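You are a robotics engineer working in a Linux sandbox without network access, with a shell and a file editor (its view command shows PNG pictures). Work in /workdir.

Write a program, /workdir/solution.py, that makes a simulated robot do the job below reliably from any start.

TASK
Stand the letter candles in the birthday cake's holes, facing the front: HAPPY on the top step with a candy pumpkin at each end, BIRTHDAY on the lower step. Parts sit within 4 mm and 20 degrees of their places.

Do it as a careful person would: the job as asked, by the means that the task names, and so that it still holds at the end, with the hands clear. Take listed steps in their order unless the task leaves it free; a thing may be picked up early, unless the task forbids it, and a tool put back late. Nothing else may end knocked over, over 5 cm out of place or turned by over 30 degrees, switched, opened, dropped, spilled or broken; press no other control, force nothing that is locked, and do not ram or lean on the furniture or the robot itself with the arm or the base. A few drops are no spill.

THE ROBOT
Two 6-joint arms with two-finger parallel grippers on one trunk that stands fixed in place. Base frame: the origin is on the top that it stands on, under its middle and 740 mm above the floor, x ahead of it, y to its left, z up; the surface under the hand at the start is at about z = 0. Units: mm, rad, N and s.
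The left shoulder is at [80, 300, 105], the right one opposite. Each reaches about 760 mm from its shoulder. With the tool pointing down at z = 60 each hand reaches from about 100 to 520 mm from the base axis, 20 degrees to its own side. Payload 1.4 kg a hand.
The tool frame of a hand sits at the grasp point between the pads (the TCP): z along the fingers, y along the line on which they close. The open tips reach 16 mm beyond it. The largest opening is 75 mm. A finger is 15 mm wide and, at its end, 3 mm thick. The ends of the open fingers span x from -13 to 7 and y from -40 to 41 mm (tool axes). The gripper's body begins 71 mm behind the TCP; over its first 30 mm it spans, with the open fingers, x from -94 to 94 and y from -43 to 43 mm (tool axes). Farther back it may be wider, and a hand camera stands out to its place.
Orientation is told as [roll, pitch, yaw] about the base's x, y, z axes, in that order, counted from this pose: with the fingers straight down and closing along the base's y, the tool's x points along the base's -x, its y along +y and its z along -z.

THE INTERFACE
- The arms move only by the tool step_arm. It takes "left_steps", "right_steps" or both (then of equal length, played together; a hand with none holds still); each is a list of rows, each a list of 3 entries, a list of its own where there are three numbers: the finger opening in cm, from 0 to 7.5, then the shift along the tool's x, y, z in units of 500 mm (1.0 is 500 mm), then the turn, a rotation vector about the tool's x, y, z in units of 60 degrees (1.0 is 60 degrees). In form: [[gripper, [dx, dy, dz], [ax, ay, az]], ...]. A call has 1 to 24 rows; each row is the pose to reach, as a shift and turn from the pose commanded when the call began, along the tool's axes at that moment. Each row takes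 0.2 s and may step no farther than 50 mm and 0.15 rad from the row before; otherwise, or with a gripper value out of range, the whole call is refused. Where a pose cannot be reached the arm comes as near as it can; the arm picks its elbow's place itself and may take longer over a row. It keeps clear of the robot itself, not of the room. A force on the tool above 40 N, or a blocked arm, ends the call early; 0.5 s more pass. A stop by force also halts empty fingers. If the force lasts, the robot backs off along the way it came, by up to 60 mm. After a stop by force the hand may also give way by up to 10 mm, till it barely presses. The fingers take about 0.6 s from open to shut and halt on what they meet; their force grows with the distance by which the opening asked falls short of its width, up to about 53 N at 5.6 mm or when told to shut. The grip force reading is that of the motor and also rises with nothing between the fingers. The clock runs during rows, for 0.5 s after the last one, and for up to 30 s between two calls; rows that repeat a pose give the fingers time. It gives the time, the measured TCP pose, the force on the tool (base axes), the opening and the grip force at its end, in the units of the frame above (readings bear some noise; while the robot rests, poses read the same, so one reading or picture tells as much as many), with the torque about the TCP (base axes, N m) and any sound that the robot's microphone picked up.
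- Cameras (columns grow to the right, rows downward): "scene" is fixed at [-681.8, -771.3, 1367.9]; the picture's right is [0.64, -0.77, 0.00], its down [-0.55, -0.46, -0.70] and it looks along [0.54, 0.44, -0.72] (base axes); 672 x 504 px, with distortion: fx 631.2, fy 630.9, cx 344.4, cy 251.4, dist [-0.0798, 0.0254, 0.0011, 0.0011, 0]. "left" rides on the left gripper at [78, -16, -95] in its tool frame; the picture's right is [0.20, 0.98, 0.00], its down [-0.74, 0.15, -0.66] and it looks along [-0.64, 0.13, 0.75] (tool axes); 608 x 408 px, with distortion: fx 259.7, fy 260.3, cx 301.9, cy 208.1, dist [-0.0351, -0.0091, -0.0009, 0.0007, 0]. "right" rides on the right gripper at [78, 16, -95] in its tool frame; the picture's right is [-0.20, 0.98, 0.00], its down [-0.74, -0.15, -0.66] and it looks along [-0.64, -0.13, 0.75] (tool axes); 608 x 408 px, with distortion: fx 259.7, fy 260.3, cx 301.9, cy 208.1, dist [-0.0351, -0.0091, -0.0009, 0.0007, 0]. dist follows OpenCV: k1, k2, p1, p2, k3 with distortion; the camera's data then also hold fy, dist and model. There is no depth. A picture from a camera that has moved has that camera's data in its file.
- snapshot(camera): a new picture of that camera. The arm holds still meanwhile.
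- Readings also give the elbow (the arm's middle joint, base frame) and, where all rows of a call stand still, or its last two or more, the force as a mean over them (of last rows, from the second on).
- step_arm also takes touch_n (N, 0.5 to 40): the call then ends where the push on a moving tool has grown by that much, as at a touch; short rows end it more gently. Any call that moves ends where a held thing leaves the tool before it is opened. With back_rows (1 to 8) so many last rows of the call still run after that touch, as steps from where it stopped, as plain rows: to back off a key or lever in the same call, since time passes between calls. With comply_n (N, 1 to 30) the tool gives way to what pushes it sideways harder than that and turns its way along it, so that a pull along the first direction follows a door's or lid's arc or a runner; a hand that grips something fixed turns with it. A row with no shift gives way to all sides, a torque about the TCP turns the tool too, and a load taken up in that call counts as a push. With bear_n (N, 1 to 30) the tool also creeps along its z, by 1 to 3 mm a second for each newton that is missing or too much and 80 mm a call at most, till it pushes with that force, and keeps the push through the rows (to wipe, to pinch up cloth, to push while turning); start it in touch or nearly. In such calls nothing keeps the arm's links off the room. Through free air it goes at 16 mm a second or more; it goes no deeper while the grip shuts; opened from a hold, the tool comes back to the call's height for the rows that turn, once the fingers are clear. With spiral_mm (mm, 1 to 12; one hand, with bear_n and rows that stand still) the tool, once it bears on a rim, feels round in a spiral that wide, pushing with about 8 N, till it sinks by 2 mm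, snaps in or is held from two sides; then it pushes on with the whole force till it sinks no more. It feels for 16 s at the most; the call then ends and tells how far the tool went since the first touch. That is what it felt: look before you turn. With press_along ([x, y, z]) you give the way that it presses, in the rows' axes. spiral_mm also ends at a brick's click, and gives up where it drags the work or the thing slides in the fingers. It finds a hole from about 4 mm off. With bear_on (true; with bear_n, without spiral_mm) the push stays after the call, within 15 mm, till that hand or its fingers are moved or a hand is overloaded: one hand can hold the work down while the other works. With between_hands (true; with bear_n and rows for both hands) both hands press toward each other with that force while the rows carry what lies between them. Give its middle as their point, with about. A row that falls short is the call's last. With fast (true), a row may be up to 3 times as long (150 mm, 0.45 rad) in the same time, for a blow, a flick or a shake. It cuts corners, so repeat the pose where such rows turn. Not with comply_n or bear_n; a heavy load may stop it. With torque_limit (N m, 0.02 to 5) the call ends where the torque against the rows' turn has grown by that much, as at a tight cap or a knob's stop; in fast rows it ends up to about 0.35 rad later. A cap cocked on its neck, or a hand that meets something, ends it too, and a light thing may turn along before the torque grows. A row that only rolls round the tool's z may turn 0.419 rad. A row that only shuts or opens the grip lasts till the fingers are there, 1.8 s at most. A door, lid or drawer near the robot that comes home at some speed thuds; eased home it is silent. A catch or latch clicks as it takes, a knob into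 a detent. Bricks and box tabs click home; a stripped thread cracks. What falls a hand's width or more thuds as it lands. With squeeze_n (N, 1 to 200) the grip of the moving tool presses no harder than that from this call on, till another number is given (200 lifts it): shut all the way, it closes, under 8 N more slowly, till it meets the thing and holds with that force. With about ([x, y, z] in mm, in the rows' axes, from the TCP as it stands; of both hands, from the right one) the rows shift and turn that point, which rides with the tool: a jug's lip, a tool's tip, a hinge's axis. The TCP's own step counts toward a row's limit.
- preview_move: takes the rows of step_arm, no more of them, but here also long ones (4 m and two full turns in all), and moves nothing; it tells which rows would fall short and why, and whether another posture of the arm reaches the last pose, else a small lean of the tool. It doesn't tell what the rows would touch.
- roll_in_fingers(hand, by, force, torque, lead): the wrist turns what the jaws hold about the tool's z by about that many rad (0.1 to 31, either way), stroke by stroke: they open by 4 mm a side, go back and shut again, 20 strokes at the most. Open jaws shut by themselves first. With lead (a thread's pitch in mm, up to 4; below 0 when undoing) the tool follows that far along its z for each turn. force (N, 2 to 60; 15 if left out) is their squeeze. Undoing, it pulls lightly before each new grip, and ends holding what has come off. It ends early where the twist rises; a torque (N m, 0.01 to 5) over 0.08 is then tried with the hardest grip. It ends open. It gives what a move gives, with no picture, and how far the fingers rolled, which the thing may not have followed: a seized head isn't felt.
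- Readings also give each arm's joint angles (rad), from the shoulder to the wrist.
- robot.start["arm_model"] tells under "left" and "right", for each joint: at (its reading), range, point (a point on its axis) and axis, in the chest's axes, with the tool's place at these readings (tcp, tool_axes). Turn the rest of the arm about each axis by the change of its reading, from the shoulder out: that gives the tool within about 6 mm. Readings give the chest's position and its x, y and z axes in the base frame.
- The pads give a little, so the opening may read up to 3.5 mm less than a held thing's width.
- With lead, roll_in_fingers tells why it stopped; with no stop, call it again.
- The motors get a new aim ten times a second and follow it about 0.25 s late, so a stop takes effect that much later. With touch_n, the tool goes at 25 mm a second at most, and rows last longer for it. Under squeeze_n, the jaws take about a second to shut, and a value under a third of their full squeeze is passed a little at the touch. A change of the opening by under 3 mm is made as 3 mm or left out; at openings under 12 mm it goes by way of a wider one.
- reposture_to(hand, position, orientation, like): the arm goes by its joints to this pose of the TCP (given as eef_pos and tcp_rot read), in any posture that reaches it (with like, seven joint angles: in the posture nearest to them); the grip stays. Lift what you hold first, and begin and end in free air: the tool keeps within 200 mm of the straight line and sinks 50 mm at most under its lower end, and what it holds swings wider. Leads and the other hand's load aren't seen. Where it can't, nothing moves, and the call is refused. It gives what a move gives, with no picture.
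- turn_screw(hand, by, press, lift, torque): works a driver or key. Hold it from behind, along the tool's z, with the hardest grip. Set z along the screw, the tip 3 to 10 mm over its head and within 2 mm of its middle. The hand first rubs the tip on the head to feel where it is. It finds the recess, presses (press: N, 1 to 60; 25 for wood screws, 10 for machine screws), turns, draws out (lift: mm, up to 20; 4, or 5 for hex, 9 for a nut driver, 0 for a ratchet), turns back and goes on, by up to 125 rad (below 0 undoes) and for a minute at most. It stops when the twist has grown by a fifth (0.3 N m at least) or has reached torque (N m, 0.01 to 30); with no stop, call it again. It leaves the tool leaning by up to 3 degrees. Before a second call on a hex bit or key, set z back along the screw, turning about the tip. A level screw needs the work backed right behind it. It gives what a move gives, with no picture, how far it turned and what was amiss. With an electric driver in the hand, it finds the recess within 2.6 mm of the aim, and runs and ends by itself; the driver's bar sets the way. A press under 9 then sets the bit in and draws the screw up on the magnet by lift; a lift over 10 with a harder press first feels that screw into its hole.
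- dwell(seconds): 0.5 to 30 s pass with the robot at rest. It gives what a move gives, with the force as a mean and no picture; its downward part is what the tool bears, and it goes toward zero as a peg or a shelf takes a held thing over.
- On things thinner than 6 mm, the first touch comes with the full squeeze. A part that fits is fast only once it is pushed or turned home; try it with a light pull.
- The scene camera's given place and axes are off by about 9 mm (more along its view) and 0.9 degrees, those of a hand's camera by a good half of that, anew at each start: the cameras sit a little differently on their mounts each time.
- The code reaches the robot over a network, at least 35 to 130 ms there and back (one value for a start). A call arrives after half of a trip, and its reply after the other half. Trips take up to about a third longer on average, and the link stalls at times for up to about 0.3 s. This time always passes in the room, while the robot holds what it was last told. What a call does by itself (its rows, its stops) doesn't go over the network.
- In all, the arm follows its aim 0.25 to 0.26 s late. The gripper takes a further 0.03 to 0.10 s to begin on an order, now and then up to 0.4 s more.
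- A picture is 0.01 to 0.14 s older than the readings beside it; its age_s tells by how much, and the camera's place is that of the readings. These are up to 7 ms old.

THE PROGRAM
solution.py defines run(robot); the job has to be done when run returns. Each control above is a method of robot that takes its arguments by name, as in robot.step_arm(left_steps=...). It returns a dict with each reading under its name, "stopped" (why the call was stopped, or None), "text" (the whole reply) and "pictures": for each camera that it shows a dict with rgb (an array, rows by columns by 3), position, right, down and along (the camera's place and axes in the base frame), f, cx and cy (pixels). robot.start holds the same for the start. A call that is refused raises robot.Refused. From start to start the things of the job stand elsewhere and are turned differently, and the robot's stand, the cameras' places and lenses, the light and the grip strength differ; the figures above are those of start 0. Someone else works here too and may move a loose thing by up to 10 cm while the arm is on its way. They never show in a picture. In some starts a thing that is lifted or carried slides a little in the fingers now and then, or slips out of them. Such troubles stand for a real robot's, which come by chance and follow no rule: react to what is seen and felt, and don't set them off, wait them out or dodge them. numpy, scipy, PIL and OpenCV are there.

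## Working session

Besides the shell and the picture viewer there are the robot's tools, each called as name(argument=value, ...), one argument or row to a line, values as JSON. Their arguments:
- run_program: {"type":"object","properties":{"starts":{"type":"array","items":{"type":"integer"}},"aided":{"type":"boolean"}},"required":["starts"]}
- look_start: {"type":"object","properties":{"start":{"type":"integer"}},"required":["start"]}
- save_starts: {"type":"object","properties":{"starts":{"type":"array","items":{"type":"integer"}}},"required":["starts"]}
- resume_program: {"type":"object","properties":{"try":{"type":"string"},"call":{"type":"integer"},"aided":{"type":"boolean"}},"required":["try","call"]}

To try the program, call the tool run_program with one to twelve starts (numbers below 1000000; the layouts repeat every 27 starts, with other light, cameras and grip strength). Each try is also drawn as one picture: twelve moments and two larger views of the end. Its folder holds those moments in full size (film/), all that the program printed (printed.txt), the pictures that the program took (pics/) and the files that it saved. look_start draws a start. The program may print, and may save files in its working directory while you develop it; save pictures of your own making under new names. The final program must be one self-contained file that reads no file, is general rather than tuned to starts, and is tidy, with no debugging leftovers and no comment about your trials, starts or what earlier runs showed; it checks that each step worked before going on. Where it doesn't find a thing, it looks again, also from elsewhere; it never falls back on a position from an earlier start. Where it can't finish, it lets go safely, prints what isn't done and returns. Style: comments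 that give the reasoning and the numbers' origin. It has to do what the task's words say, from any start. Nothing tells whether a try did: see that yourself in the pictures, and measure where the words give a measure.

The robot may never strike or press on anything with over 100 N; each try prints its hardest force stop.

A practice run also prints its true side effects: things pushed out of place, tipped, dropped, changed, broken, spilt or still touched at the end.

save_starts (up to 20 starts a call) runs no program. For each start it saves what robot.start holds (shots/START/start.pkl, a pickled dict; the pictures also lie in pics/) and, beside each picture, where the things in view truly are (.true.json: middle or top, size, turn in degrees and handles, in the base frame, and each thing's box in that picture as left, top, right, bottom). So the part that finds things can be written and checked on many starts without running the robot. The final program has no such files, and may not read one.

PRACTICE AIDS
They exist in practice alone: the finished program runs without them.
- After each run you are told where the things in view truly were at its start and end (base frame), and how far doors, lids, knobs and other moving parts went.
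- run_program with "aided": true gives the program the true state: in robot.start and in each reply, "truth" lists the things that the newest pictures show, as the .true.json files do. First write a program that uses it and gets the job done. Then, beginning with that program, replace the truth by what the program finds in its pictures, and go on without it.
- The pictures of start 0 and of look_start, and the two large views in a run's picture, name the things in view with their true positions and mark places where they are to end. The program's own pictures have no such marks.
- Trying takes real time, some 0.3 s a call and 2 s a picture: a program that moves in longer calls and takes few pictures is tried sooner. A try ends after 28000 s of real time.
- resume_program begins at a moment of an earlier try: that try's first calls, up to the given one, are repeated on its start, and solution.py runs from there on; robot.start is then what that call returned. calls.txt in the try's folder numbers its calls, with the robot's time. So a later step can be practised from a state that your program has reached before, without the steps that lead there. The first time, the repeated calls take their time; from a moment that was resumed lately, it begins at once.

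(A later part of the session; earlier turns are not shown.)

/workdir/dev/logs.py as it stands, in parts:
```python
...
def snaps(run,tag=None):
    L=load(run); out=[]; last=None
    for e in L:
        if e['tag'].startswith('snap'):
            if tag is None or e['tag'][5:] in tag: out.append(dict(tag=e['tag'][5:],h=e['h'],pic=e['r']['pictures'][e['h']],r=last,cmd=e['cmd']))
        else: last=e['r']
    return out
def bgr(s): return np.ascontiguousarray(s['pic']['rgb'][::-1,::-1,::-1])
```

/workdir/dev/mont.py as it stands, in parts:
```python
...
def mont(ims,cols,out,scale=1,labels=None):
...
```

```bash
cd /workdir && cat dev/base.py dev/logs.py dev/mont.py dev/cam.py dev/truth.py dev/vis0.py dev/fing.py dev/rings.py
```

```text
import numpy as np, pickle, time
from scipy.spatial.transform import Rotation as Rot
R0=np.diag([-1.,1,-1])
def rv(v): return Rot.from_rotvec(np.asarray(v,float)).as_matrix()
def lg(R): return Rot.from_matrix(R).as_rotvec()
def T_(R,p):
    T=np.eye(4); T[:3,:3]=R; T[:3,3]=p; return T
def inv(T): return T_(T[:3,:3].T,-T[:3,:3].T@T[:3,3])
def rpy(a): return Rot.from_euler('xyz',a).as_matrix()@R0
def tool(p,yaw=0,tilt=0,roll=0):
    # yaw about base z, tilt about tool y, roll about tool x (deg)
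    return T_(rv([0,0,np.radians(yaw)])@R0@rv([0,np.radians(tilt),0])@rv([np.radians(roll),0,0]),p)
def meas(r,h): return T_(rpy(r[h+'_tcp_rot']),r[h+'_eef_pos'])
class Kin:
    def __init__(s,m,chest):
        k=[0,1,3,4,5,6]
        s.at=np.array(m['at'])[k]; s.rng=np.array(m['range'])[k]
        s.pt=np.array(m['point'])[k]+chest; s.ax=np.array(m['axis'])[k]; s.ax/=np.linalg.norm(s.ax,axis=1)[:,None]
        u,_,v=np.linalg.svd(np.array(m['tool_axes']).T)
        s.T0=T_(u@v,np.array(m['tcp'])+chest)
    def fk(s,q,jac=False):
        T=np.eye(4); P=[];A=[]
        for i in range(6):
            P.append(T[:3,:3]@s.pt[i]+T[:3,3]); A.append(T[:3,:3]@s.ax[i])
            R=rv(s.ax[i]*(q[i]-s.at[i])); T=T@T_(R,s.pt[i]-R@s.pt[i])
        T=T@s.T0
        if not jac: return T
        P=np.array(P);A=np.array(A)
        return T,np.vstack([np.cross(A,T[:3,3]-P).T,A.T]),P
    def ik(s,T,q):
        q=np.array(q,float)
        for _ in range(60):
            F,J,_p=s.fk(q,True)
            e=np.r_[T[:3,3]-F[:3,3],200*lg(T[:3,:3]@F[:3,:3].T)]
            if np.abs(e).max()<0.02: return q
            J=J.copy(); J[3:]*=200
            d=np.linalg.solve(J.T@J+25*np.eye(6),J.T@e)
            q=np.clip(q+d*min(1,0.4/np.abs(d).max()),s.rng[:,0],s.rng[:,1])
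        return None
def q_of(r,h): return np.array(r[h+'_joint angles'])[[0,1,3,4,5,6]]
class Bot:
    def __init__(s,robot):
        s.r=robot; s.last=robot.start; s.log=[]
        s.cmd={h:meas(s.last,h) for h in('left','right')}
        s.grip={'left':7.5,'right':7.5}
        s.kin={h:Kin(robot.start['arm_model'][h],np.array(robot.start['chest position'])) for h in s.cmd}
    def rec(s,tag,r,h=None):
        s.last=r
        s.log.append(dict(tag=tag,h=h,cmd={k:v.copy() for k,v in s.cmd.items()},r=r))
    def move(s,h,T,grip=None,step=30,astep=0.12,hold=0,tag='',**kw):
        if grip is not None: s.grip[h]=grip
        while True:
            D=inv(s.cmd[h])@T; w=lg(D[:3,:3]); p=D[:3,3]
            n=int(max(1,np.ceil(np.linalg.norm(p)/step),np.ceil(np.linalg.norm(w)/astep)))
            m=min(n,24-hold)
            rows=[[s.grip[h],list(p*k/n/500),list(w*k/n/(np.pi/3))] for k in range(1,m+1)]
            rows+=[rows[-1]]*hold
            r=s.r.step_arm(**{h+'_steps':rows},**kw)
            s.cmd[h]=s.cmd[h]@T_(rv(w*m/n),p*m/n)
            s.rec(tag,r,h)
            if r['stopped']: print('STOP',r['stopped']); s.cmd[h]=meas(r,h); return r
            if m==n: return r
    def err(s,h):
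        M=meas(s.last,h); return np.round(M[:3,3]-s.cmd[h][:3,3],1),np.round(np.degrees(lg(M[:3,:3]@s.cmd[h][:3,:3].T)),2)
    def snap(s,c,tag=''):
        r=s.r.snapshot(camera=c); s.log.append(dict(tag='snap '+tag,h=c,cmd={k:v.copy() for k,v in s.cmd.items()},r=r)); return r
    def save(s): pickle.dump(s.log,open('log.pkl','wb'))
def go(b,h,T,fix=0,**kw):
    q=b.kin[h].ik(T,q_of(b.last,h))
    if q is None: print('no ik',h,np.round(T[:3,3])); return None
    r=b.move(h,T,**kw)
    for _ in range(fix):
        M=meas(r,h); C=b.cmd[h]
        r=b.move(h,T_(rv(0.8*lg(T[:3,:3]@M[:3,:3].T))@C[:3,:3],C[:3,3]+0.8*(T[:3,3]-M[:3,3])))
    return r
def shift(T,d): 
    T=T.copy(); T[:3,3]+=d; return T
import pickle,numpy as np,cv2,sys
from mont import mont
def load(run): return pickle.load(open(f'/workdir/runs/{run}/log.pkl','rb'))
def snaps(run,tag=None):
    L=load(run); out=[]; last=None
    for e in L:
        if e['tag'].startswith('snap'):
            if tag is None or e['tag'][5:] in tag: out.append(dict(tag=e['tag'][5:],h=e['h'],pic=e['r']['pictures'][e['h']],r=last,cmd=e['cmd']))
        else: last=e['r']
    return out
def bgr(s): return np.ascontiguousarray(s['pic']['rgb'][::-1,::-1,::-1])
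import cv2,numpy as np,sys
def mont(ims,cols,out,scale=1,labels=None):
    ims=[cv2.resize(i,None,fx=scale,fy=scale,interpolation=cv2.INTER_CUBIC if scale>1 else cv2.INTER_AREA) for i in ims]
    h=max(i.shape[0] for i in ims); w=max(i.shape[1] for i in ims)
    rows=(len(ims)+cols-1)//cols
    M=np.zeros((rows*h,cols*w,3),np.uint8)
    for k,i in enumerate(ims):
        y,x=k//cols*h,k%cols*w; M[y:y+i.shape[0],x:x+i.shape[1]]=i
        if labels: cv2.putText(M,str(labels[k]),(x+3,y+14),0,0.45,(0,0,255),1)
    cv2.imwrite(out,M)
if __name__=='__main__':
    out,cols,scale=sys.argv[1],int(sys.argv[2]),float(sys.argv[3])
    fs=sys.argv[4:]
    mont([cv2.imread(f)[::-1,::-1] if 'scene' not in f and 'film' not in f else cv2.imread(f) for f in fs],cols,out,scale,[f.split('/')[-1] for f in fs])
import numpy as np,cv2
from base import *
class Cam:
    def __init__(s,p):
        s.rgb=p['rgb']; s.h,s.w=s.rgb.shape[:2]
        R=np.array([p['right'],p['down'],p['along']]).T; u,_,v=np.linalg.svd(R)
        s.T=T_(u@v,p['position']); s.f=np.array([p['f'],p['fy']]); s.c=np.array([p['cx'],p['cy']]); s.d=np.array(p['dist'],float)
        s.K=np.array([[s.f[0],0,s.c[0]],[0,s.f[1],s.c[1]],[0,0,1]])
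    def px(s,P):
        z=np.maximum(P[...,2],1e-3); x=P[...,0]/z; y=P[...,1]/z
        r=np.minimum(x*x+y*y,3.0); k1,k2,p1,p2,k3=s.d; g=1+r*(k1+r*(k2+r*k3))
        return np.stack([x*g+2*p1*x*y+p2*(r+2*x*x),y*g+p1*(r+2*y*y)+2*p2*x*y],-1)*s.f+s.c
    def ray(s,uv):
        n=cv2.undistortPointsIter(np.asarray(uv,float).reshape(-1,1,2),s.K,s.d,None,None,(3,30,1e-6)).reshape(-1,2)
        return np.c_[n,np.ones(len(n))]
def ap(T,P): return np.asarray(P)@T[:3,:3].T+T[:3,3]
def flat(x,y,yaw,z=0): return T_(rv([0,0,np.radians(yaw)]),[x,y,z])
def rect(cam,Tco,o,a,b,ra,rb,res):
    A,B=np.meshgrid(np.arange(ra[0],ra[1],res),np.arange(rb[1],rb[0],-res))
    P=np.array(o)+A[...,None]*np.array(a)+B[...,None]*np.array(b)
    uv=cam.px(ap(Tco,P)).astype(np.float32)
    return cv2.remap(cam.rgb,uv[...,0],uv[...,1],cv2.INTER_CUBIC)
def grid(im,ra,rb,res,st):
    im=np.ascontiguousarray(im)
    for a in np.arange(np.ceil(ra[0]/st)*st,ra[1],st):
        x=int(round((a-ra[0])/res)); im[:,x]=im[:,x]*0.6; cv2.putText(im,f'{a:.0f}',(x+1,im.shape[0]-3),0,0.35,(0,0,255))
    for b in np.arange(np.ceil(rb[0]/st)*st,rb[1],st):
        y=min(int(round((rb[1]-b)/res)),im.shape[0]-1); im[y]=im[y]*0.6; cv2.putText(im,f'{b:.0f}',(1,y-1),0,0.35,(0,0,255))
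    return im
import json,pickle,numpy as np
def layout(s):
    T={}
    for k in (s%27,s%27+27):
        if k>39: continue
        for c in ['scene','left','right']:
            for t in json.load(open(f'/workdir/shots/{k}/pics/000_{c}.true.json'))['things']: T[(t['name'],tuple(t['centre']))]=t
    cake=[t for t in T.values() if 'cake' in t['name']][0]
    parts=[(t['name'].split()[1].upper() if 'letter' in t['name'] else '@',*t['centre'][:2],t['yaw']) for t in T.values() if 'letter' in t['name'] or 'pumpkin' in t['name']]
    return (*cake['centre'][:2],cake['yaw']),parts
def start(s): return pickle.load(open(f'/workdir/shots/{s}/start.pkl','rb'))
exec(open('/workdir/src/10_geom.py').read()); exec(open('/workdir/src/20_solid.py').read())
from logs import *
from cam import Cam,rect,grid
from scipy.optimize import least_squares
from scipy import ndimage as ndi
np.set_printoptions(precision=2,suppress=True,linewidth=200)
def prof(img,uv,n,s):
    t=n[:,::-1]*[1,-1]; out=0
    for k in(-1,0,1):
        p=(uv[:,None]+s[None,:,None]*n[:,None]+k*t[:,None]).astype(np.float32)
        out=out+cv2.remap(img,p[...,0],p[...,1],cv2.INTER_LINEAR,borderMode=cv2.BORDER_REPLICATE)/3
    return out
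def normals(c,T,P,D,O):
    uv=c.px(apply(T,P)); t=c.px(apply(T,P+0.2*D))-uv; t/=np.linalg.norm(t,axis=1)[:,None]+1e-9
    n=t[:,::-1]*[1,-1]; n*=np.sign(np.sum(n*(c.px(apply(T,P+0.2*O))-uv),1))[:,None]; return uv,n
def edges(c,uv,n,W,reach):
    s=np.arange(-reach-3,reach+3.01,0.5); p=prof(c.rgb.astype(np.float32),uv,n,s)
    f=np.einsum('nsc,nc->ns',np.log(p+10),W); g=-ndi.gaussian_filter1d(f,2,axis=1,order=1)
    g[:,:5]=g[:,-5:]=-1; k=(g*np.exp(-0.3*(s/reach)**2)).argmax(1); i=np.arange(len(k)); st=g[i,k]*5
    d=p[i,np.maximum(k-5,0)]-p[i,np.minimum(k+5,len(s)-1)]
    g=-ndi.gaussian_filter1d(np.einsum('nsc,nc->ns',p,d),1.2,axis=1,order=1)
    k=np.clip(np.where(np.abs(np.arange(len(s))-k[:,None])<=2,g,-1e9).argmax(1),1,len(s)-2)
    a,b,e=g[i,k-1],g[i,k],g[i,k+1]
    return s[k]+0.5*np.clip(0.5*(a-e)/(a-2*b+e-1e-9),-1,1),st
def inside(c,uv,m=4): return (uv[:,0]>m)&(uv[:,0]<c.w-m)&(uv[:,1]>m)&(uv[:,1]<c.h-m)
from vis0 import *
from truth import start
# finger silhouettes: fit the shape and every picture's mount
pics=[]
S=snaps('005_start3',['finger'])
for s in S:
    if s['r'][s['h']+'_width']>20: pics.append((s['h'],s['h']+'3',Cam(s['pic']),s['r']))
for k in range(40):
    st=start(k)
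    for h in('left','right'): pics.append((h,h+str(k),Cam(st['pictures'][h]),st))
keys=sorted({p[1] for p in pics})
# shape: outer near edge tip(y,z) kink(y,z) knee(y,z); far inner tip(x,z), mid(x,y,z), top(x,y,z)
g0=np.array([2.3,16,6.5,-11,25.5,-53,-7.3,16,-25,0,-14,-50,4,-52.])
def segs(g):
    x=6.
    return [((x,g[0],g[1]),(x,g[2],g[3]),(0,1,0),.12,.85),((x,g[2],g[3]),(x,g[4],g[5]),(0,1,0),.1,.9),((g[6],0,g[7]),(g[8],g[9],g[10]),(0,-1,0),.1,.9),((g[8],g[9],g[10]),(g[11],g[12],g[13]),(0,-1,0),.1,.7),
     ((x,0.6,g[1]),(x,1.7,g[1]),(0,0,1),0,1),((x,0.1,g[1]),(g[6],0.1,g[7]),(0,0,1),0.25,0.8)]
def model(g,w):
    P=[];D=[];O=[];I=[]
    for sg in(1,-1):
        for i,(a,b,o,t0,t1) in enumerate(segs(g)):
            a=np.array(a);b=np.array(b); t=np.linspace(t0,t1,[8,10,8,8,3,4][i])[:,None]
            m=np.array([1,sg,1]); P.append((a+t*(b-a)+[0,w/2,0])*m); D.append(np.tile((b-a)/np.linalg.norm(b-a)*m,(len(t),1))); O.append(np.tile(np.array(o)*m,(len(t),1))); I+=[i+10*(sg<0)]*len(t)
    return np.vstack(P),np.vstack(D),np.vstack(O),np.array(I)
X={k:np.zeros(6) for k in keys}; g=g0.copy(); sig=np.array([3,3,3,.006,.006,.006])
def Tc(p): return inv(p[2].T)@read_pose(p[3],p[0])
def fitone(p,x,reaches):
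    c=p[2]; w=p[3][p[0]+'_width']; P,D,O,I=model(g,w)
    for reach in reaches:
        T=Tc(p)@nudge(x); uv,n=normals(c,T,P,D,O); off,stn=edges(c,uv,n,np.full((len(P),3),-1/3),reach)
        ok=(stn>0.25)&inside(c,uv); tg=uv+off[:,None]*n
        near=10 if p[0]=='left' else 0
        if w<60: ok&=~np.isin(I,[near+2,near+3,near+5])
        x=least_squares(lambda x:np.r_[np.sum((c.px(apply(Tc(p)@nudge(x),P))-tg)*n,1)[ok]/0.5,x/sig],x,loss='cauchy',f_scale=max(1,reach/3),max_nfev=8).x
    return x,(tg,n,ok,w)
for it in range(4):
    obs=[]
    for p in pics:
        X[p[1]],o=fitone(p,X[p[1]],(30,12,5,3) if it==0 else (4,2.5)); obs.append(o)
    ki={k:i for i,k in enumerate(keys)}
    def res(v,j):
        p=pics[j]; tg,n,ok,w=obs[j]
        return np.sum((p[2].px(apply(Tc(p)@nudge(v[14:]),model(v[:14],w)[0]))-tg)*n,1)[ok]/0.5
    N=14+6*len(keys); A=np.zeros((N,N)); b=np.zeros(N); R=[]
    for j,p in enumerate(pics):
        v=np.r_[g,X[p[1]]]; r=res(v,j); J=np.array([(res(v+1e-4*e,j)-r)/1e-4 for e in np.eye(20)]).T; wt=1/(1+r**2); R.append(r)
        idx=np.r_[np.arange(14),14+6*ki[p[1]]+np.arange(6)]; A[np.ix_(idx,idx)]+=J.T@(J*wt[:,None]); b[idx]-=J.T@(wt*r)
    pr=np.r_[np.full(14,1/9.),np.tile(1/sig**2,len(keys))]; A+=np.diag(pr); b-=pr*np.r_[g-g0,np.concatenate([X[k] for k in keys])]
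    d=np.linalg.solve(A,b); g=g+d[:14]
    for k in keys: X[k]=X[k]+d[14+6*ki[k]:20+6*ki[k]]
    print(g,np.median(np.abs(np.concatenate(R)))*.5,np.percentile(np.abs(np.concatenate(R)),90)*.5)
for h in('left','right'):
    M=np.array([X[k] for k in keys if k.startswith(h)]); M[:,3:]/=DEG; print(h,M.mean(0),M.std(0),np.abs(M).max(0))
print(X['left3'],X['right3'],X['left15'],X['right15'])
pickle.dump((g,X),open('fing.pkl','wb'))
I=model(g,75)[3]
for h in('left','right'):
  print(h,{int(i):round(float(np.median(np.concatenate([R[j][I[obs[j][2]]==i] for j,p in enumerate(pics) if p[0]==h])))*.5,2) for i in np.unique(I)})
from logs import *; from cam import *
from scipy.optimize import least_squares
from scipy import ndimage as ndi
def ring_blobs(cam):
    f=cam.rgb.astype(np.float32)+8
    L=cv2.GaussianBlur(np.log(f),(0,0),0.7)
    k=cv2.getStructuringElement(cv2.MORPH_ELLIPSE,(31,31))
    g=0.5*(L[...,1]+L[...,2])
    bg=cv2.morphologyEx(g,cv2.MORPH_CLOSE,k)
    d=bg-g
    m=ndi.binary_fill_holes(d>0.28).astype(np.uint8)
    n,lab,st,ce=cv2.connectedComponentsWithStats(m)
    out=[]
    for i in range(1,n):
        x,y,w,h,a=st[i]
        if a<12 or max(w,h)>45 or x<2 or y<2 or x+w>cam.w-2 or y+h>cam.h-2: continue
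        yy,xx=np.nonzero(lab[y:y+h,x:x+w]==i); C=np.cov([xx,yy])+np.eye(2)/12
        ev=np.linalg.eigvalsh(C)
        if a<0.9*4*np.pi*np.sqrt(ev.prod()) or ev[1]>16*ev[0]: continue
        if bg[int(ce[i][1]),int(ce[i][0])]<np.log(120): continue
        out.append([*ce[i],2*np.sqrt(ev[1]),2*np.sqrt(ev[0])])
    return np.array(out).reshape(-1,4)
def holes(g): # pitch top, pitch low, v top, v low, z low
    return np.array([[g[0]*(i-3),g[2],104] for i in range(7)]+[[g[1]*(i-3.5),g[3],g[4]] for i in range(8)])
def se3(x): return T_(rv(x[3:]),x[:3])
def ring_refine(cam,T,P,r0=4.7):
    # centre of the brown ridge in the ring's own plane
    f=np.log(cam.rgb.astype(np.float32)+8); red=2*f[...,0]-f[...,1]-f[...,2]
    c=np.array(P,float); a=np.linspace(0,2*np.pi,32,endpoint=False); D=np.c_[np.cos(a),np.sin(a),0*a]
    for w in(2.5,1.8,1.5):
        rs=r0+np.linspace(-w,w,21)
        uv=cam.px(ap(T,c+D[:,None]*rs[None,:,None])).astype(np.float32)
        v=cv2.remap(red,uv[...,0],uv[...,1],cv2.INTER_CUBIC); v=np.maximum(v-0.5*(v.max(1)+np.median(v,1))[:,None]+0.02,0)
        r=(v*rs).sum(1)/v.sum(1)
        x=np.linalg.lstsq(np.c_[D[:,:2],np.ones(32)],r,rcond=None)[0]; c[:2]+=x[:2]
    return cam.px(ap(T,c)),x[2]
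if __name__=='__main__':
    S=snaps('005_start3',['cake','held'])
    g=np.array([34,34,45,-46,57.]); H=holes(g); obs=[]
    for s in S:
        c=Cam(s['pic']); B=ring_blobs(c); best=None
        T0=inv(c.T)@flat(333,19,-23)
        rng=np.random.default_rng(0)
        for k in range(60):
            x=np.r_[rng.normal(0,6,3),rng.normal(0,0.04,3)]
            for th in(25,12,6,3):
                uv=c.px(ap(se3(x)@T0,H)); d=np.linalg.norm(uv[:,None]-B[None,:,:2],axis=2); j=d.argmin(1); ok=d.min(1)<th
                if ok.sum()<3: break
                x=least_squares(lambda x:np.r_[(c.px(ap(se3(x)@T0,H[ok]))-B[j[ok],:2]).ravel(),x[:3]/8,x[3:]/0.05],x,max_nfev=5).x
            else:
                sc=ok.sum()-0.15*np.sum((x/[8,8,8,.05,.05,.05])**2)
                if best is None or sc>best[0]: best=(sc,x,ok,j)
        sc,x,ok,j=best; T=se3(x)@T0
        R=[ring_refine(c,T,H[i]) for i in np.nonzero(ok)[0]]
        print(s['h'],len(B),ok.astype(int),np.round(x[:3],1),np.round(np.degrees(x[3:]),1),np.round(np.median([r[1] for r in R]),2))
        obs.append((c,T,np.nonzero(ok)[0],np.array([r[0] for r in R])))
    def res(p):
        H=holes([34,p[0],p[1],p[2],p[3]]); H[7:,0]+=p[4]
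        return np.concatenate([(c.px(ap(se3(p[5+6*k:11+6*k])@T,H[i]))-uv).ravel() for k,(c,T,i,uv) in enumerate(obs)]+[[p[1]-45],p[5:]*0.01])
    r=least_squares(res,np.r_[34,45,-46,57,0,np.zeros(6*len(obs))],loss='soft_l1',f_scale=0.3)
    print(r.x[:5],np.median(np.abs(r.fun)))
    pickle.dump([se3(r.x[5+6*k:11+6*k])@o[1] for k,o in enumerate(obs)],open('cakeT.pkl','wb'))
```

```bash
cd /workdir && cat dev/cakeposes.py dev/reach.py dev/e2.py dev/e3.py dev/e4.py dev/e5.py; ls view; cat runs/008_start0/printed.txt | head -80
```

```text
from rings import *
H=holes([34,34,41,-44.8,58])
def fit(c,T0,tries=25):
    B=ring_blobs(c); best=None; rng=np.random.default_rng(0)
    for k in range(tries):
        x=np.r_[rng.normal(0,6,3),rng.normal(0,0.04,3)]*(k>0)
        for th in(25,12,6,3):
            uv=c.px(ap(se3(x)@T0,H)); d=np.linalg.norm(uv[:,None]-B[None,:,:2],axis=2); j=d.argmin(1); ok=d.min(1)<th
            if ok.sum()<3: break
            x=least_squares(lambda x:np.r_[(c.px(ap(se3(x)@T0,H[ok]))-B[j[ok],:2]).ravel(),x[:3]/8,x[3:]/0.05],x,max_nfev=5).x
        else:
            sc=ok.sum()-0.15*np.sum((x/[8,8,8,.05,.05,.05])**2)
            if best is None or sc>best[0]: best=(sc,x,ok,j)
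    if best is None: return None
    sc,x,ok,j=best; T=se3(x)@T0
    if ok[:7].sum()<2 or ok[7:].sum()<2 or ok.sum()<6: return None
    for _ in range(2):
        uv=np.array([ring_refine(c,T,H[i])[0] for i in np.nonzero(ok)[0]])
        r=least_squares(lambda x:(c.px(ap(se3(x)@T,H[ok]))-uv).ravel(),np.zeros(6),loss='soft_l1',f_scale=0.2); T=se3(r.x)@T
    return T,r.jac.T@r.jac/0.15**2,np.median(np.abs(r.fun))
out={}
for run,st,pose in(('006_start15',15,(281,8,-180)),('005_start3',3,(333,19,-23))):
    S=snaps(run,['cake','stair','held']); o=[]
    for s in S:
        c=Cam(s['pic']); f=fit(c,inv(c.T)@flat(*pose))
        if f is not None and f[2]<0.2: o.append(dict(h=s['h'],tag=s['tag'],Tco=f[0],I=f[1],camT=c.T,r={k:v for k,v in s['r'].items() if k!='pictures'},cmd=s['cmd']))
    out[st]=(pose,o); print(len(S),len(o))
pickle.dump(out,open('poses.pkl','wb'))
exec(open('/workdir/src/10_geom.py').read())
from truth import *
np.set_printoptions(precision=3,suppress=True,linewidth=200)
st=start(9); K={h:Kinematics(st['arm_model'][h],np.array(st['chest position'])) for h in('left','right')}
for h,k in K.items(): print(h,k.base,k.offset,k.height,k.upper,k.fore,k.drop,k.wrist,k.low,k.high,six(inv(k.tool(k.angles(read_pose(st,h))))@read_pose(st,h)))
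def grasp(side,tilt,zc=30): return pose(rot([0,0,side*math.pi])@DOWN@rot([0,-tilt*DEG,0]),(0,0,zc))
for s in range(27):
    cake,parts=layout(s); C=upright(cake[0],cake[1],cake[2]*DEG); out=[]
    H=[(c,34*(i-3),41,104) for i,c in enumerate('@HAPPY@')]+[(c,34*(i-3.5),-45,58) for i,c in enumerate('BIRTHDAY')]
    for c,u,v,z in H:
        o=[]
        for p in parts:
            if p[0]!=c: continue
            h='left' if p[2]>cake[1] else 'right'; k=K[h]; best=None
            for tilt in sorted(range(-30,51,2),key=abs):
              for side in((0,1) if c!='@' else np.arange(0,2,1/6)):
                G=grasp(side,tilt); A=upright(p[1],p[2],p[3]*DEG,28)@G; B=C@pose(p=(u,v,z))@G
                if min(k.spare(k.angles(T)) for T in(A,raised(A,45),B,raised(B,35)))>0.07: best=tilt;break
              if best is not None: break
            o.append(h[0].upper()+(str(best) if best is not None else '--'))
        out.append(c+':'+'/'.join(sorted(set(o))))
    print(s,int(cake[2]),' '.join(out[1:6]+out[7:]))
def run(robot):
    b=Bot(robot)
    try:
        for h,sg in(('left',1),('right',-1)):
            go(b,h,tool([330,sg*480,230],sg*40,-15))
            for g in (7.5,5,2.5,0.9,0):
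                b.move(h,b.cmd[h],grip=g,hold=4); b.snap(h,'finger')
            b.move(h,b.cmd[h],grip=7.5,hold=2)
        blocks={'left':([377.2,341.5],-85),'right':([359.,-301.5],-70)}
        for h,(c,yw) in blocks.items():
            Rb=rv([0,0,np.radians(yw)]); P=lambda u,v,z:np.r_[c,0]+Rb@[u,v,z]
            go(b,h,tool(P(0,0,170),yw+90,-25)); b.snap(h,'block')
            for v in(-40,40):
                for u in ((-84,-28,28,84) if v<0 else (84,28,-28,-84)):
                    if go(b,h,tool(P(u,v+15,100),yw+90,-42)): b.snap(h,'block')
            go(b,h,tool(P(0,0,130),yw+90,-20)); b.snap(h,'block')
            sg=1 if h=='left' else -1
            for v in(-40,40):
              for u,tl in((-40,-10),(50,-35)):
                if go(b,h,tool(P(sg*u,v,105),yw+90-sg*90,tl)): b.snap(h,'block')
            go(b,h,tool(P(0,0,170),yw+90,-25))
        for h,sg in(('left',1),('right',-1)):
            for p,yw,tl in[([330,90,200],-50,-20),([380,40,170],-45,-30),([300,20,160],-60,-20),([280,0,150],-100,-20),([380,40,150],-10,-20),([300,40,150],-10,-5),([330,150,150],-70,-40),([330,70,150],-70,-10)]:
                p=np.array(p)*[1,sg,1]+[0,19,0]
                if go(b,h,tool(p,sg*yw,tl)): b.snap(h,'cake')
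            go(b,h,tool([330,sg*300,200],0,-20))
        # pick B and show it
        h='left'; T=tool([339,311,55],-82,0)
        go(b,h,shift(T,[0,0,60]),grip=4.0,fix=1); b.snap(h,'pre')
        go(b,h,T,fix=2); b.snap(h,'at'); print(b.err(h))
        r=b.move(h,b.cmd[h],grip=0,hold=6,squeeze_n=20); print(r['left_width'],r['left_finger_force'],r['left_force']); b.snap(h,'closed')
        r=b.move(h,shift(b.cmd[h],[0,0,50]),step=10); print(r['left_width'],r['left_finger_force'],r['left_force']); b.snap(h,'lift')
        go(b,h,shift(b.cmd[h],[0,0,60]))
        go(b,h,tool([290,110,170],0,0)); b.snap(h,'held')
        for p,yw,tl in[([290,50,150],90,-42),([290,60,170],90,-42),([290,40,190],70,-30)]:
            if go(b,'right',tool(p,yw,tl)): b.snap('right','show')
        go(b,'right',tool([290,-20,170],90,-42)); b.snap('right','show')
        go(b,h,tool([290,130,170],-90,0)); b.snap('right','show')
        go(b,h,tool([290,130,170],-45,0)); b.snap('right','show')
        b.snap('scene')
    finally: b.save(); print('\n'*3+' '*2500)
def run(robot):
    b=Bot(robot)
    try:
        rng=np.random.default_rng(1)
        for h,sg in(('left',1),('right',-1)):
            K=b.kin[h]
            T=tool([300,sg*60+8,170],-sg*60,-12)
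            go(b,h,tool([330,sg*280,190],0,-10))
            r=robot.reposture_to(hand=h,position=list(T[:3,3]),orientation=list(Rot.from_matrix(T[:3,:3]@R0).as_euler('xyz')))
            b.cmd[h]=T; b.rec('repost',r,h); print(r['text'][-300:],b.err(h))
            b.move(h,T,grip=0.9,hold=2)
            b.rec('dwell',robot.dwell(seconds=3),h); print(b.err(h))
            q0=K.ik(T,q_of(r,h))
            if h=='left':
              for j in range(6):
                st=0.003 if j<3 else 0.009
                for n,k in enumerate(list(range(1,8))+list(range(6,-8,-1))+list(range(-6,1))):
                    q=q0.copy(); q[j]+=st*k
                    b.move(h,K.fk(q),tag=f'stair{j}')
                    if k in(7,-7) or (k in(0,2,-2,-4) and j in(1,3,4)): b.snap(h,'stair')
            n=0
            while n<26:
                T=tool([rng.uniform(200,370),8+sg*rng.uniform(-60,130),rng.uniform(150,220)],-sg*rng.uniform(-10,120),rng.uniform(-35,0))
                q=K.ik(T,q_of(b.last,h))
                if q is None or q[2]<0.3: continue
                c=T[:3,3]+T[:3,:3]@[78,0,-95]
                if c[2]<170: continue
                b.move(h,T,hold=1); b.snap(h,'cake'); n+=1
            go(b,h,tool([300,sg*330,200],0,-20))
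    finally: b.save(); print('\n'*3+' '*2500)
def run(robot):
    b=Bot(robot)
    try:
        h='left'; T=tool([419,317,41],-80,-10)
        go(b,h,shift(T,[0,0,70]),grip=5.5,fix=1); b.snap(h,'pre')
        go(b,h,shift(T,[2,5,-3]),fix=2); b.snap(h,'at')
        r=b.move(h,b.cmd[h],grip=0,hold=6,squeeze_n=20); print(r['left_width'],r['left_finger_force'],r['left_force']); b.snap(h,'closed')
        r=b.move(h,shift(b.cmd[h],[0,0,50]),step=10); print(r['left_width'],r['left_finger_force'],r['left_force']); b.snap(h,'lift')
        go(b,h,shift(b.cmd[h],[0,0,60]))
        go(b,h,tool([290,90,170],0,0)); b.snap(h,'held')
        b.move('right',b.cmd['right'],grip=0,hold=3)
        for yl in (0,-90):
          go(b,h,tool([290,90,170],yl,0))
          for p,yw,tl in[([230,-40,240],105,-45),([330,-50,240],60,-45),([230,-40,290],105,-45),([260,10,200],105,-35)]:
            if yl and p[1]>0: continue
            if go(b,'right',tool(p,yw,tl)): b.snap('right','show')
        b.snap('scene')
    finally: b.save(); print('\n'*3+' '*2500)
def run(robot):
    b=Bot(robot)
    tip=np.array([0,0,45,1.])
    def te(h,T): return np.round(((meas(b.last,h)-T)@tip)[:3],1)
    def ang(h,T): return np.round(np.degrees(np.linalg.norm(lg(meas(b.last,h)[:3,:3]@T[:3,:3].T))),1)
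    def show(h,T): return '%5.1f %5.1f %5.1f (%.1f)|'%(*te(h,T),ang(h,T))
    def corr(h,T,g,gr,hold=0,d=np.zeros(3),step=30):
        M=meas(b.last,h); C=b.cmd[h]; R=rv(gr*lg(T[:3,:3]@M[:3,:3].T))@C[:3,:3]
        p=(C@tip)[:3]+g*((T-M)@tip)[:3]+d
        b.move(h,T_(R,p-R@tip[:3]),hold=hold,step=step)
    try:
        h='left'; T0=tool([330,280,190],0,-10); b.move(h,T0)
        r=robot.reposture_to(hand=h,position=list(T0[:3,3]),orientation=list(Rot.from_matrix(T0[:3,:3]@R0).as_euler('xyz'))); b.rec('',r)
        for T in [tool([330,40,180],-88,-25),tool([260,70,180],-88,-3),tool([380,30,180],0,-25),tool([280,300,130],-88,-15)]:
            up=shift(T,[-20,40,30])
            print('pose',T[:3,3])
            b.move(h,up); b.move(h,T); s=show(h,T)
            for k in range(7): b.rec('',robot.dwell(seconds=0.5)); s+=show(h,T)
            print(' dwell',s)
            b.move(h,up); b.move(h,T); s=show(h,T)
            for k in range(7): b.move(h,T); s+=show(h,T)
            print(' same ',s)
            for g,gr in((1,0),(0.6,0),(0.6,0.5)):
                b.move(h,up); b.move(h,T); s=show(h,T)
                for k in range(7): corr(h,T,g,gr); s+=show(h,T)
                print(f' g{g},{gr}',s)
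            s=''
            for k in range(8): b.move(h,shift(b.cmd[h],[0,0,-3])); s+=show(h,shift(T,[0,0,-3*(k+1)]))
            print(' down ',s)
            b.move(h,up); b.move(h,shift(T,[0,0,12])); s=''
            for k in range(12): corr(h,shift(T,[0,0,12-3*k]),0.7,0,d=np.array([0,0,-3])); s+=show(h,shift(T,[0,0,9-3*k]))
            print(' dncor',s)
    finally: b.save(); print('\n'*3+' '*2500)
a.png
a0.png
a1.png
b.png
pose [330.  40. 180.]
 dwell  -4.5   3.3   0.1 (1.1)| -2.7   1.1   0.7 (0.6)| -2.7   1.0   0.7 (0.6)| -2.5   1.0   0.8 (0.5)| -2.5   0.9   0.8 (0.5)| -2.5   0.9   0.8 (0.5)| -2.4   0.9   0.9 (0.5)| -2.4   0.8   0.9 (0.5)|
 same   -4.2   2.8  -1.0 (1.0)| -2.5   0.8  -0.6 (0.6)| -2.5   0.7  -0.5 (0.6)| -2.5   0.7  -0.5 (0.6)| -2.4   0.7  -0.5 (0.6)| -2.4   0.6  -0.4 (0.6)| -2.3   0.6  -0.4 (0.5)| -2.2   0.6  -0.4 (0.5)|
 g1,0  -4.2   3.0   0.4 (1.0)|  1.8  -2.0  -0.1 (0.4)|  1.7  -1.5  -0.6 (0.6)|  0.1   1.2  -0.8 (0.6)| -0.5   0.1  -0.4 (0.7)| -0.4   0.1  -0.3 (0.7)| -0.3   0.1  -0.3 (0.6)|  0.9  -1.0   1.5 (0.4)|
 g0.6,0  -3.9   3.8   0.0 (0.9)|  0.9  -0.4  -0.5 (0.5)|  0.9  -0.5  -0.5 (0.5)|  1.1  -1.4   0.7 (0.6)|  0.8  -1.5   0.7 (0.4)| -0.5   0.6  -1.6 (0.7)| -0.4  -0.2  -1.1 (0.6)|  0.6  -0.8   0.4 (0.4)|
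 g0.6,0.5  -3.9   4.2   0.1 (1.0)|  1.4  -0.6   0.6 (0.5)|  1.4  -1.2   1.0 (0.3)|  0.1  -1.0  -1.4 (0.2)|  0.4  -0.7  -1.4 (0.4)|  1.5  -2.0   2.3 (0.5)| -1.2  -0.4  -0.6 (0.2)| -0.6   0.1  -0.9 (0.2)|
 down   -2.1   1.0  -1.0 (0.6)| -2.0   1.6  -1.1 (0.7)| -1.4   0.9  -1.5 (0.6)| -2.5   1.8  -2.0 (0.7)| -1.9   1.1  -1.0 (0.7)| -1.3   1.8  -1.6 (0.7)| -2.3   2.1  -1.4 (0.8)| -2.7   2.0  -2.0 (0.8)|
 dncor   0.2   0.1   0.4 (0.8)|  0.2  -0.5  -0.0 (0.8)|  0.3  -1.0  -0.7 (0.9)|  0.9  -1.0  -0.4 (0.9)| -0.3   0.4  -0.8 (0.8)|  0.2   0.2   0.4 (0.8)| -0.2  -0.9   0.3 (0.9)|  0.4  -0.7   0.6 (0.9)|  0.2   0.1  -0.9 (0.9)|  0.2  -0.6  -0.1 (0.8)|  0.0   0.1   0.5 (0.7)| -0.3   1.1  -0.6 (0.8)|
pose [260.  70. 180.]
 dwell  16.4 -16.9  -8.4 (4.6)| 17.8 -18.6  -8.2 (4.7)| 17.8 -18.7  -8.1 (4.7)| 17.9 -18.7  -8.1 (4.7)| 17.9 -18.9  -8.0 (4.8)| 18.0 -18.9  -7.9 (4.8)| 18.1 -18.9  -7.9 (4.8)| 18.1 -19.0  -7.9 (4.8)|
 same   17.1 -16.4  -7.8 (4.6)| 18.3 -17.9  -7.3 (4.7)| 18.3 -17.9  -7.4 (4.7)| 18.3 -17.9  -7.4 (4.7)| 18.3 -17.9  -7.4 (4.7)| 18.4 -17.9  -7.4 (4.7)| 18.4 -17.9  -7.4 (4.7)| 18.4 -17.9  -7.5 (4.7)|
 g1,0  16.0 -15.2  -9.2 (4.5)|  4.4  -5.6  -1.4 (5.2)| -1.0   1.0  -1.1 (4.8)| -0.3  -0.2   0.5 (5.1)| -0.4  -0.1   0.5 (5.1)|  0.1   0.3   0.5 (5.1)|  0.2  -0.2   0.4 (5.2)| -0.3   0.1  -0.0 (5.0)|
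 g0.6,0  16.7 -16.9  -7.0 (4.6)|  8.2  -9.1  -5.2 (4.6)|  4.0  -4.1  -3.3 (4.7)|  2.8  -2.3  -0.8 (5.0)|  0.6  -0.9  -0.6 (4.9)|  0.1  -0.5  -0.3 (5.0)| -0.0  -0.6  -0.3 (5.0)| -0.6   0.1  -0.1 (5.0)|
 g0.6,0.5  15.9 -17.9  -6.6 (4.6)|  9.4 -12.6  -5.3 (3.3)|  4.3  -3.6  -3.2 (1.4)|  0.0  -0.4  -1.7 (0.5)|  0.0   0.6  -1.4 (0.4)|  0.0   0.6  -1.4 (0.4)| -0.1   0.8  -1.2 (0.4)|  0.6   0.2  -0.1 (0.5)|
 down   -0.0   0.7   2.4 (0.4)| -1.3   1.7   3.1 (0.6)| -1.1   1.7   3.1 (0.7)| -1.0   1.3   2.2 (0.8)| -1.2   1.3   2.0 (0.8)| -1.2   0.0   1.9 (0.8)| -1.2   0.2   1.8 (0.8)| -1.3  -0.2   2.2 (0.8)|
 dncor   6.8  -7.2  -4.1 (3.9)|  1.2  -1.4  -1.4 (3.8)|  0.1   0.8   0.1 (3.8)| -0.4  -0.5  -1.2 (3.7)| -0.1  -0.6  -0.0 (3.8)|  0.4  -1.1   0.3 (3.8)| -0.4   0.1  -0.3 (3.8)|  0.3   0.3   0.1 (3.8)|  0.6  -0.3   0.5 (3.8)|  0.2  -0.2  -0.2 (3.8)|  0.0  -0.6  -0.0 (3.8)|  0.3  -0.9   0.4 (3.8)|
pose [380.  30. 180.]
 dwell  14.6 -16.6  -6.5 (4.5)| 15.4 -17.3  -6.4 (4.5)| 15.4 -17.4  -6.3 (4.5)| 15.5 -17.4  -6.3 (4.5)| 15.5 -17.5  -6.3 (4.5)| 15.5 -17.5  -6.3 (4.5)| 15.6 -17.5  -6.3 (4.5)| 15.7 -17.6  -6.3 (4.5)|
 same   14.1 -16.1  -7.2 (4.4)| 14.7 -16.9  -6.8 (4.5)| 14.8 -17.0  -6.8 (4.5)| 14.8 -17.0  -6.8 (4.5)| 14.9 -17.0  -6.7 (4.5)| 14.9 -17.1  -6.7 (4.5)| 14.9 -17.1  -6.7 (4.5)| 15.0 -17.1  -6.7 (4.5)|
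 g1,0  13.5 -15.6  -7.2 (4.4)|  1.9  -2.2  -2.8 (4.2)|  2.0  -1.8  -0.5 (4.5)|  0.7   0.0   1.5 (4.6)| -1.0   1.0  -0.5 (4.4)|  0.2   0.0   2.2 (4.7)| -0.5   0.4   0.6 (4.5)| -0.6   0.2   0.3 (4.5)|
 g0.6,0  16.1 -18.7  -4.1 (4.5)|  5.4  -7.5  -6.6 (4.1)|  4.9  -4.2  -2.2 (4.5)|  1.0  -0.7  -0.3 (4.5)|  0.5  -0.2   0.1 (4.5)|  0.3  -0.0   0.2 (4.5)|  0.3  -0.0   0.2 (4.5)|  0.3   0.1   0.2 (4.5)|
 g0.6,0.5  14.5 -16.6  -5.2 (4.3)|  9.9 -11.9  -4.0 (3.1)|  4.2  -4.7  -1.6 (1.7)|  1.6  -0.3  -1.4 (0.7)|  0.7   0.6   1.4 (0.5)| -0.3   0.5   1.5 (0.3)| -0.4  -0.0   0.1 (0.2)| -0.5  -0.5  -0.3 (0.2)|
 down   -2.3   0.4  -0.8 (0.7)| -2.4   2.2  -2.7 (1.2)| -1.6   1.0  -1.5 (0.9)| -1.7   1.1  -2.4 (1.2)| -1.6   1.1  -2.3 (1.0)| -1.6   0.8  -1.5 (1.0)| -2.0  -0.2  -2.2 (1.1)| -3.0   0.2  -3.1 (1.2)|
 dncor   1.0  -2.9  -6.3 (4.0)|  2.1  -2.1  -1.9 (4.3)|  0.4  -0.5   0.1 (4.2)| -0.6  -0.3  -0.3 (4.2)| -0.5   0.0   0.2 (4.2)|  0.3  -0.1   0.1 (4.2)|  0.0  -0.1  -0.1 (4.2)| -0.7   0.1  -0.3 (4.1)| -0.0  -0.9   1.0 (4.2)|  0.8  -0.4   0.0 (4.2)|  0.2  -0.6  -0.6 (4.2)| -0.0  -0.6  -0.5 (4.3)|
pose [280. 300. 130.]
 dwell  15.0 -21.6 -24.3 (4.5)| 18.3 -22.1 -24.4 (4.3)| 18.3 -22.1 -24.5 (4.3)| 18.2 -22.1 -24.6 (4.3)| 18.5 -21.9 -24.9 (4.3)| 18.5 -21.9 -25.0 (4.3)| 18.4 -21.9 -25.0 (4.3)| 18.4 -21.9 -25.0 (4.3)|
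 same   15.3 -22.9 -25.9 (4.5)| 19.3 -23.5 -26.1 (4.3)| 19.2 -23.5 -26.2 (4.3)| 19.2 -23.5 -26.2 (4.3)| 19.1 -23.5 -26.3 (4.3)| 19.1 -23.5 -26.3 (4.3)| 19.1 -23.5 -26.3 (4.3)| 19.1 -23.5 -26.4 (4.3)|
 g1,0  14.5 -20.9 -23.7 (4.5)|  6.0   0.4  -6.1 (4.3)| -2.1   1.0   0.6 (4.2)| -1.4  -0.1   1.5 (4.2)| -1.2  -0.1   0.8 (4.2)|  0.3  -0.4  -0.4 (4.2)|  0.7  -0.3  -0.4 (4.2)|  0.6  -0.2  -0.3 (4.2)|
 g0.6,0  14.0 -23.3 -24.5 (4.5)| 12.3  -8.7 -13.5 (4.3)|  3.9  -2.6  -6.5 (4.2)|  0.4  -0.3  -2.7 (4.2)|  0.5   0.3  -0.9 (4.2)|  0.8  -0.4   0.2 (4.2)|  0.5   0.5   0.4 (4.2)|  0.5   0.5   0.4 (4.2)|
 g0.6,0.5  13.6 -22.5 -24.2 (4.5)| 13.5 -11.6 -13.5 (3.5)|  3.6  -4.9  -6.0 (1.6)|  0.4  -1.5  -2.7 (0.9)|  0.1   1.5  -0.9 (0.2)|  0.0   0.2  -0.3 (0.3)|  0.5   0.1   0.2 (0.3)|  0.5  -0.1   0.4 (0.3)|
 down   -1.3  -0.2   1.2 (0.5)| -1.1  -0.3   1.1 (0.5)| -1.6  -0.2   0.8 (0.5)| -1.7  -0.8   0.9 (0.6)| -2.0  -1.2   1.1 (0.8)| -2.4  -0.9   1.0 (0.7)| -2.5  -1.5   0.9 (0.8)| -2.3  -1.1   0.8 (0.7)|
 dncor  10.8  -6.5 -10.7 (4.1)|  1.6  -2.2  -3.2 (4.1)|  0.3  -0.2  -0.9 (4.1)| -2.2  -0.2   0.1 (4.0)| -1.3   0.1  -0.2 (4.1)| -0.1   0.2   0.3 (4.1)| -0.2   0.2  -0.1 (4.1)|  0.4  -0.5   0.7 (4.1)| -0.5  -0.9  -0.3 (4.1)| -0.7  -0.6  -1.0 (4.1)|  0.3   0.0   0.8 (4.1)|  0.2  -0.5  -0.7 (4.1)|



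                                                                                                                                                                                                                                                                                                                                                                                                                                                                                                                                                                                                                                                                                                                                                                                                                                                                                                                                                                                                                                                                                                                                                                                                                                                                                                                                                                                                                                                                                                                                                                                                                                                                                                                                                                                                                                                                                                                                                                                                                                                                                                                                                                                                                                                                                                                                                                                                                                                                                                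                                                                                                    
```

View /workdir/start0/pics/000_scene.png

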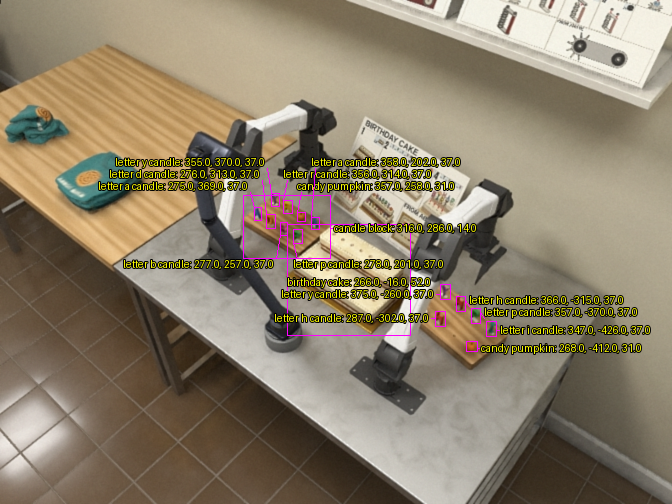

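```bash
cd /workdir/dev && python -c "
from logs import *
S=snaps('005_start3',['block'])
print(len(S))
mont([bgr(S[i]) for i in (0,2,6,10,13,16)],2,'../view/a.png',1.0)
S=snaps('005_start3',['cake','pre','at','closed','lift','held'])
mont([bgr(S[i]) for i in (0,4,9,-5,-3,-1)],2,'../view/b.png',1.0,[S[i]['tag'] for i in (0,4,9,-5,-3,-1)])
"
```

```text
26
```

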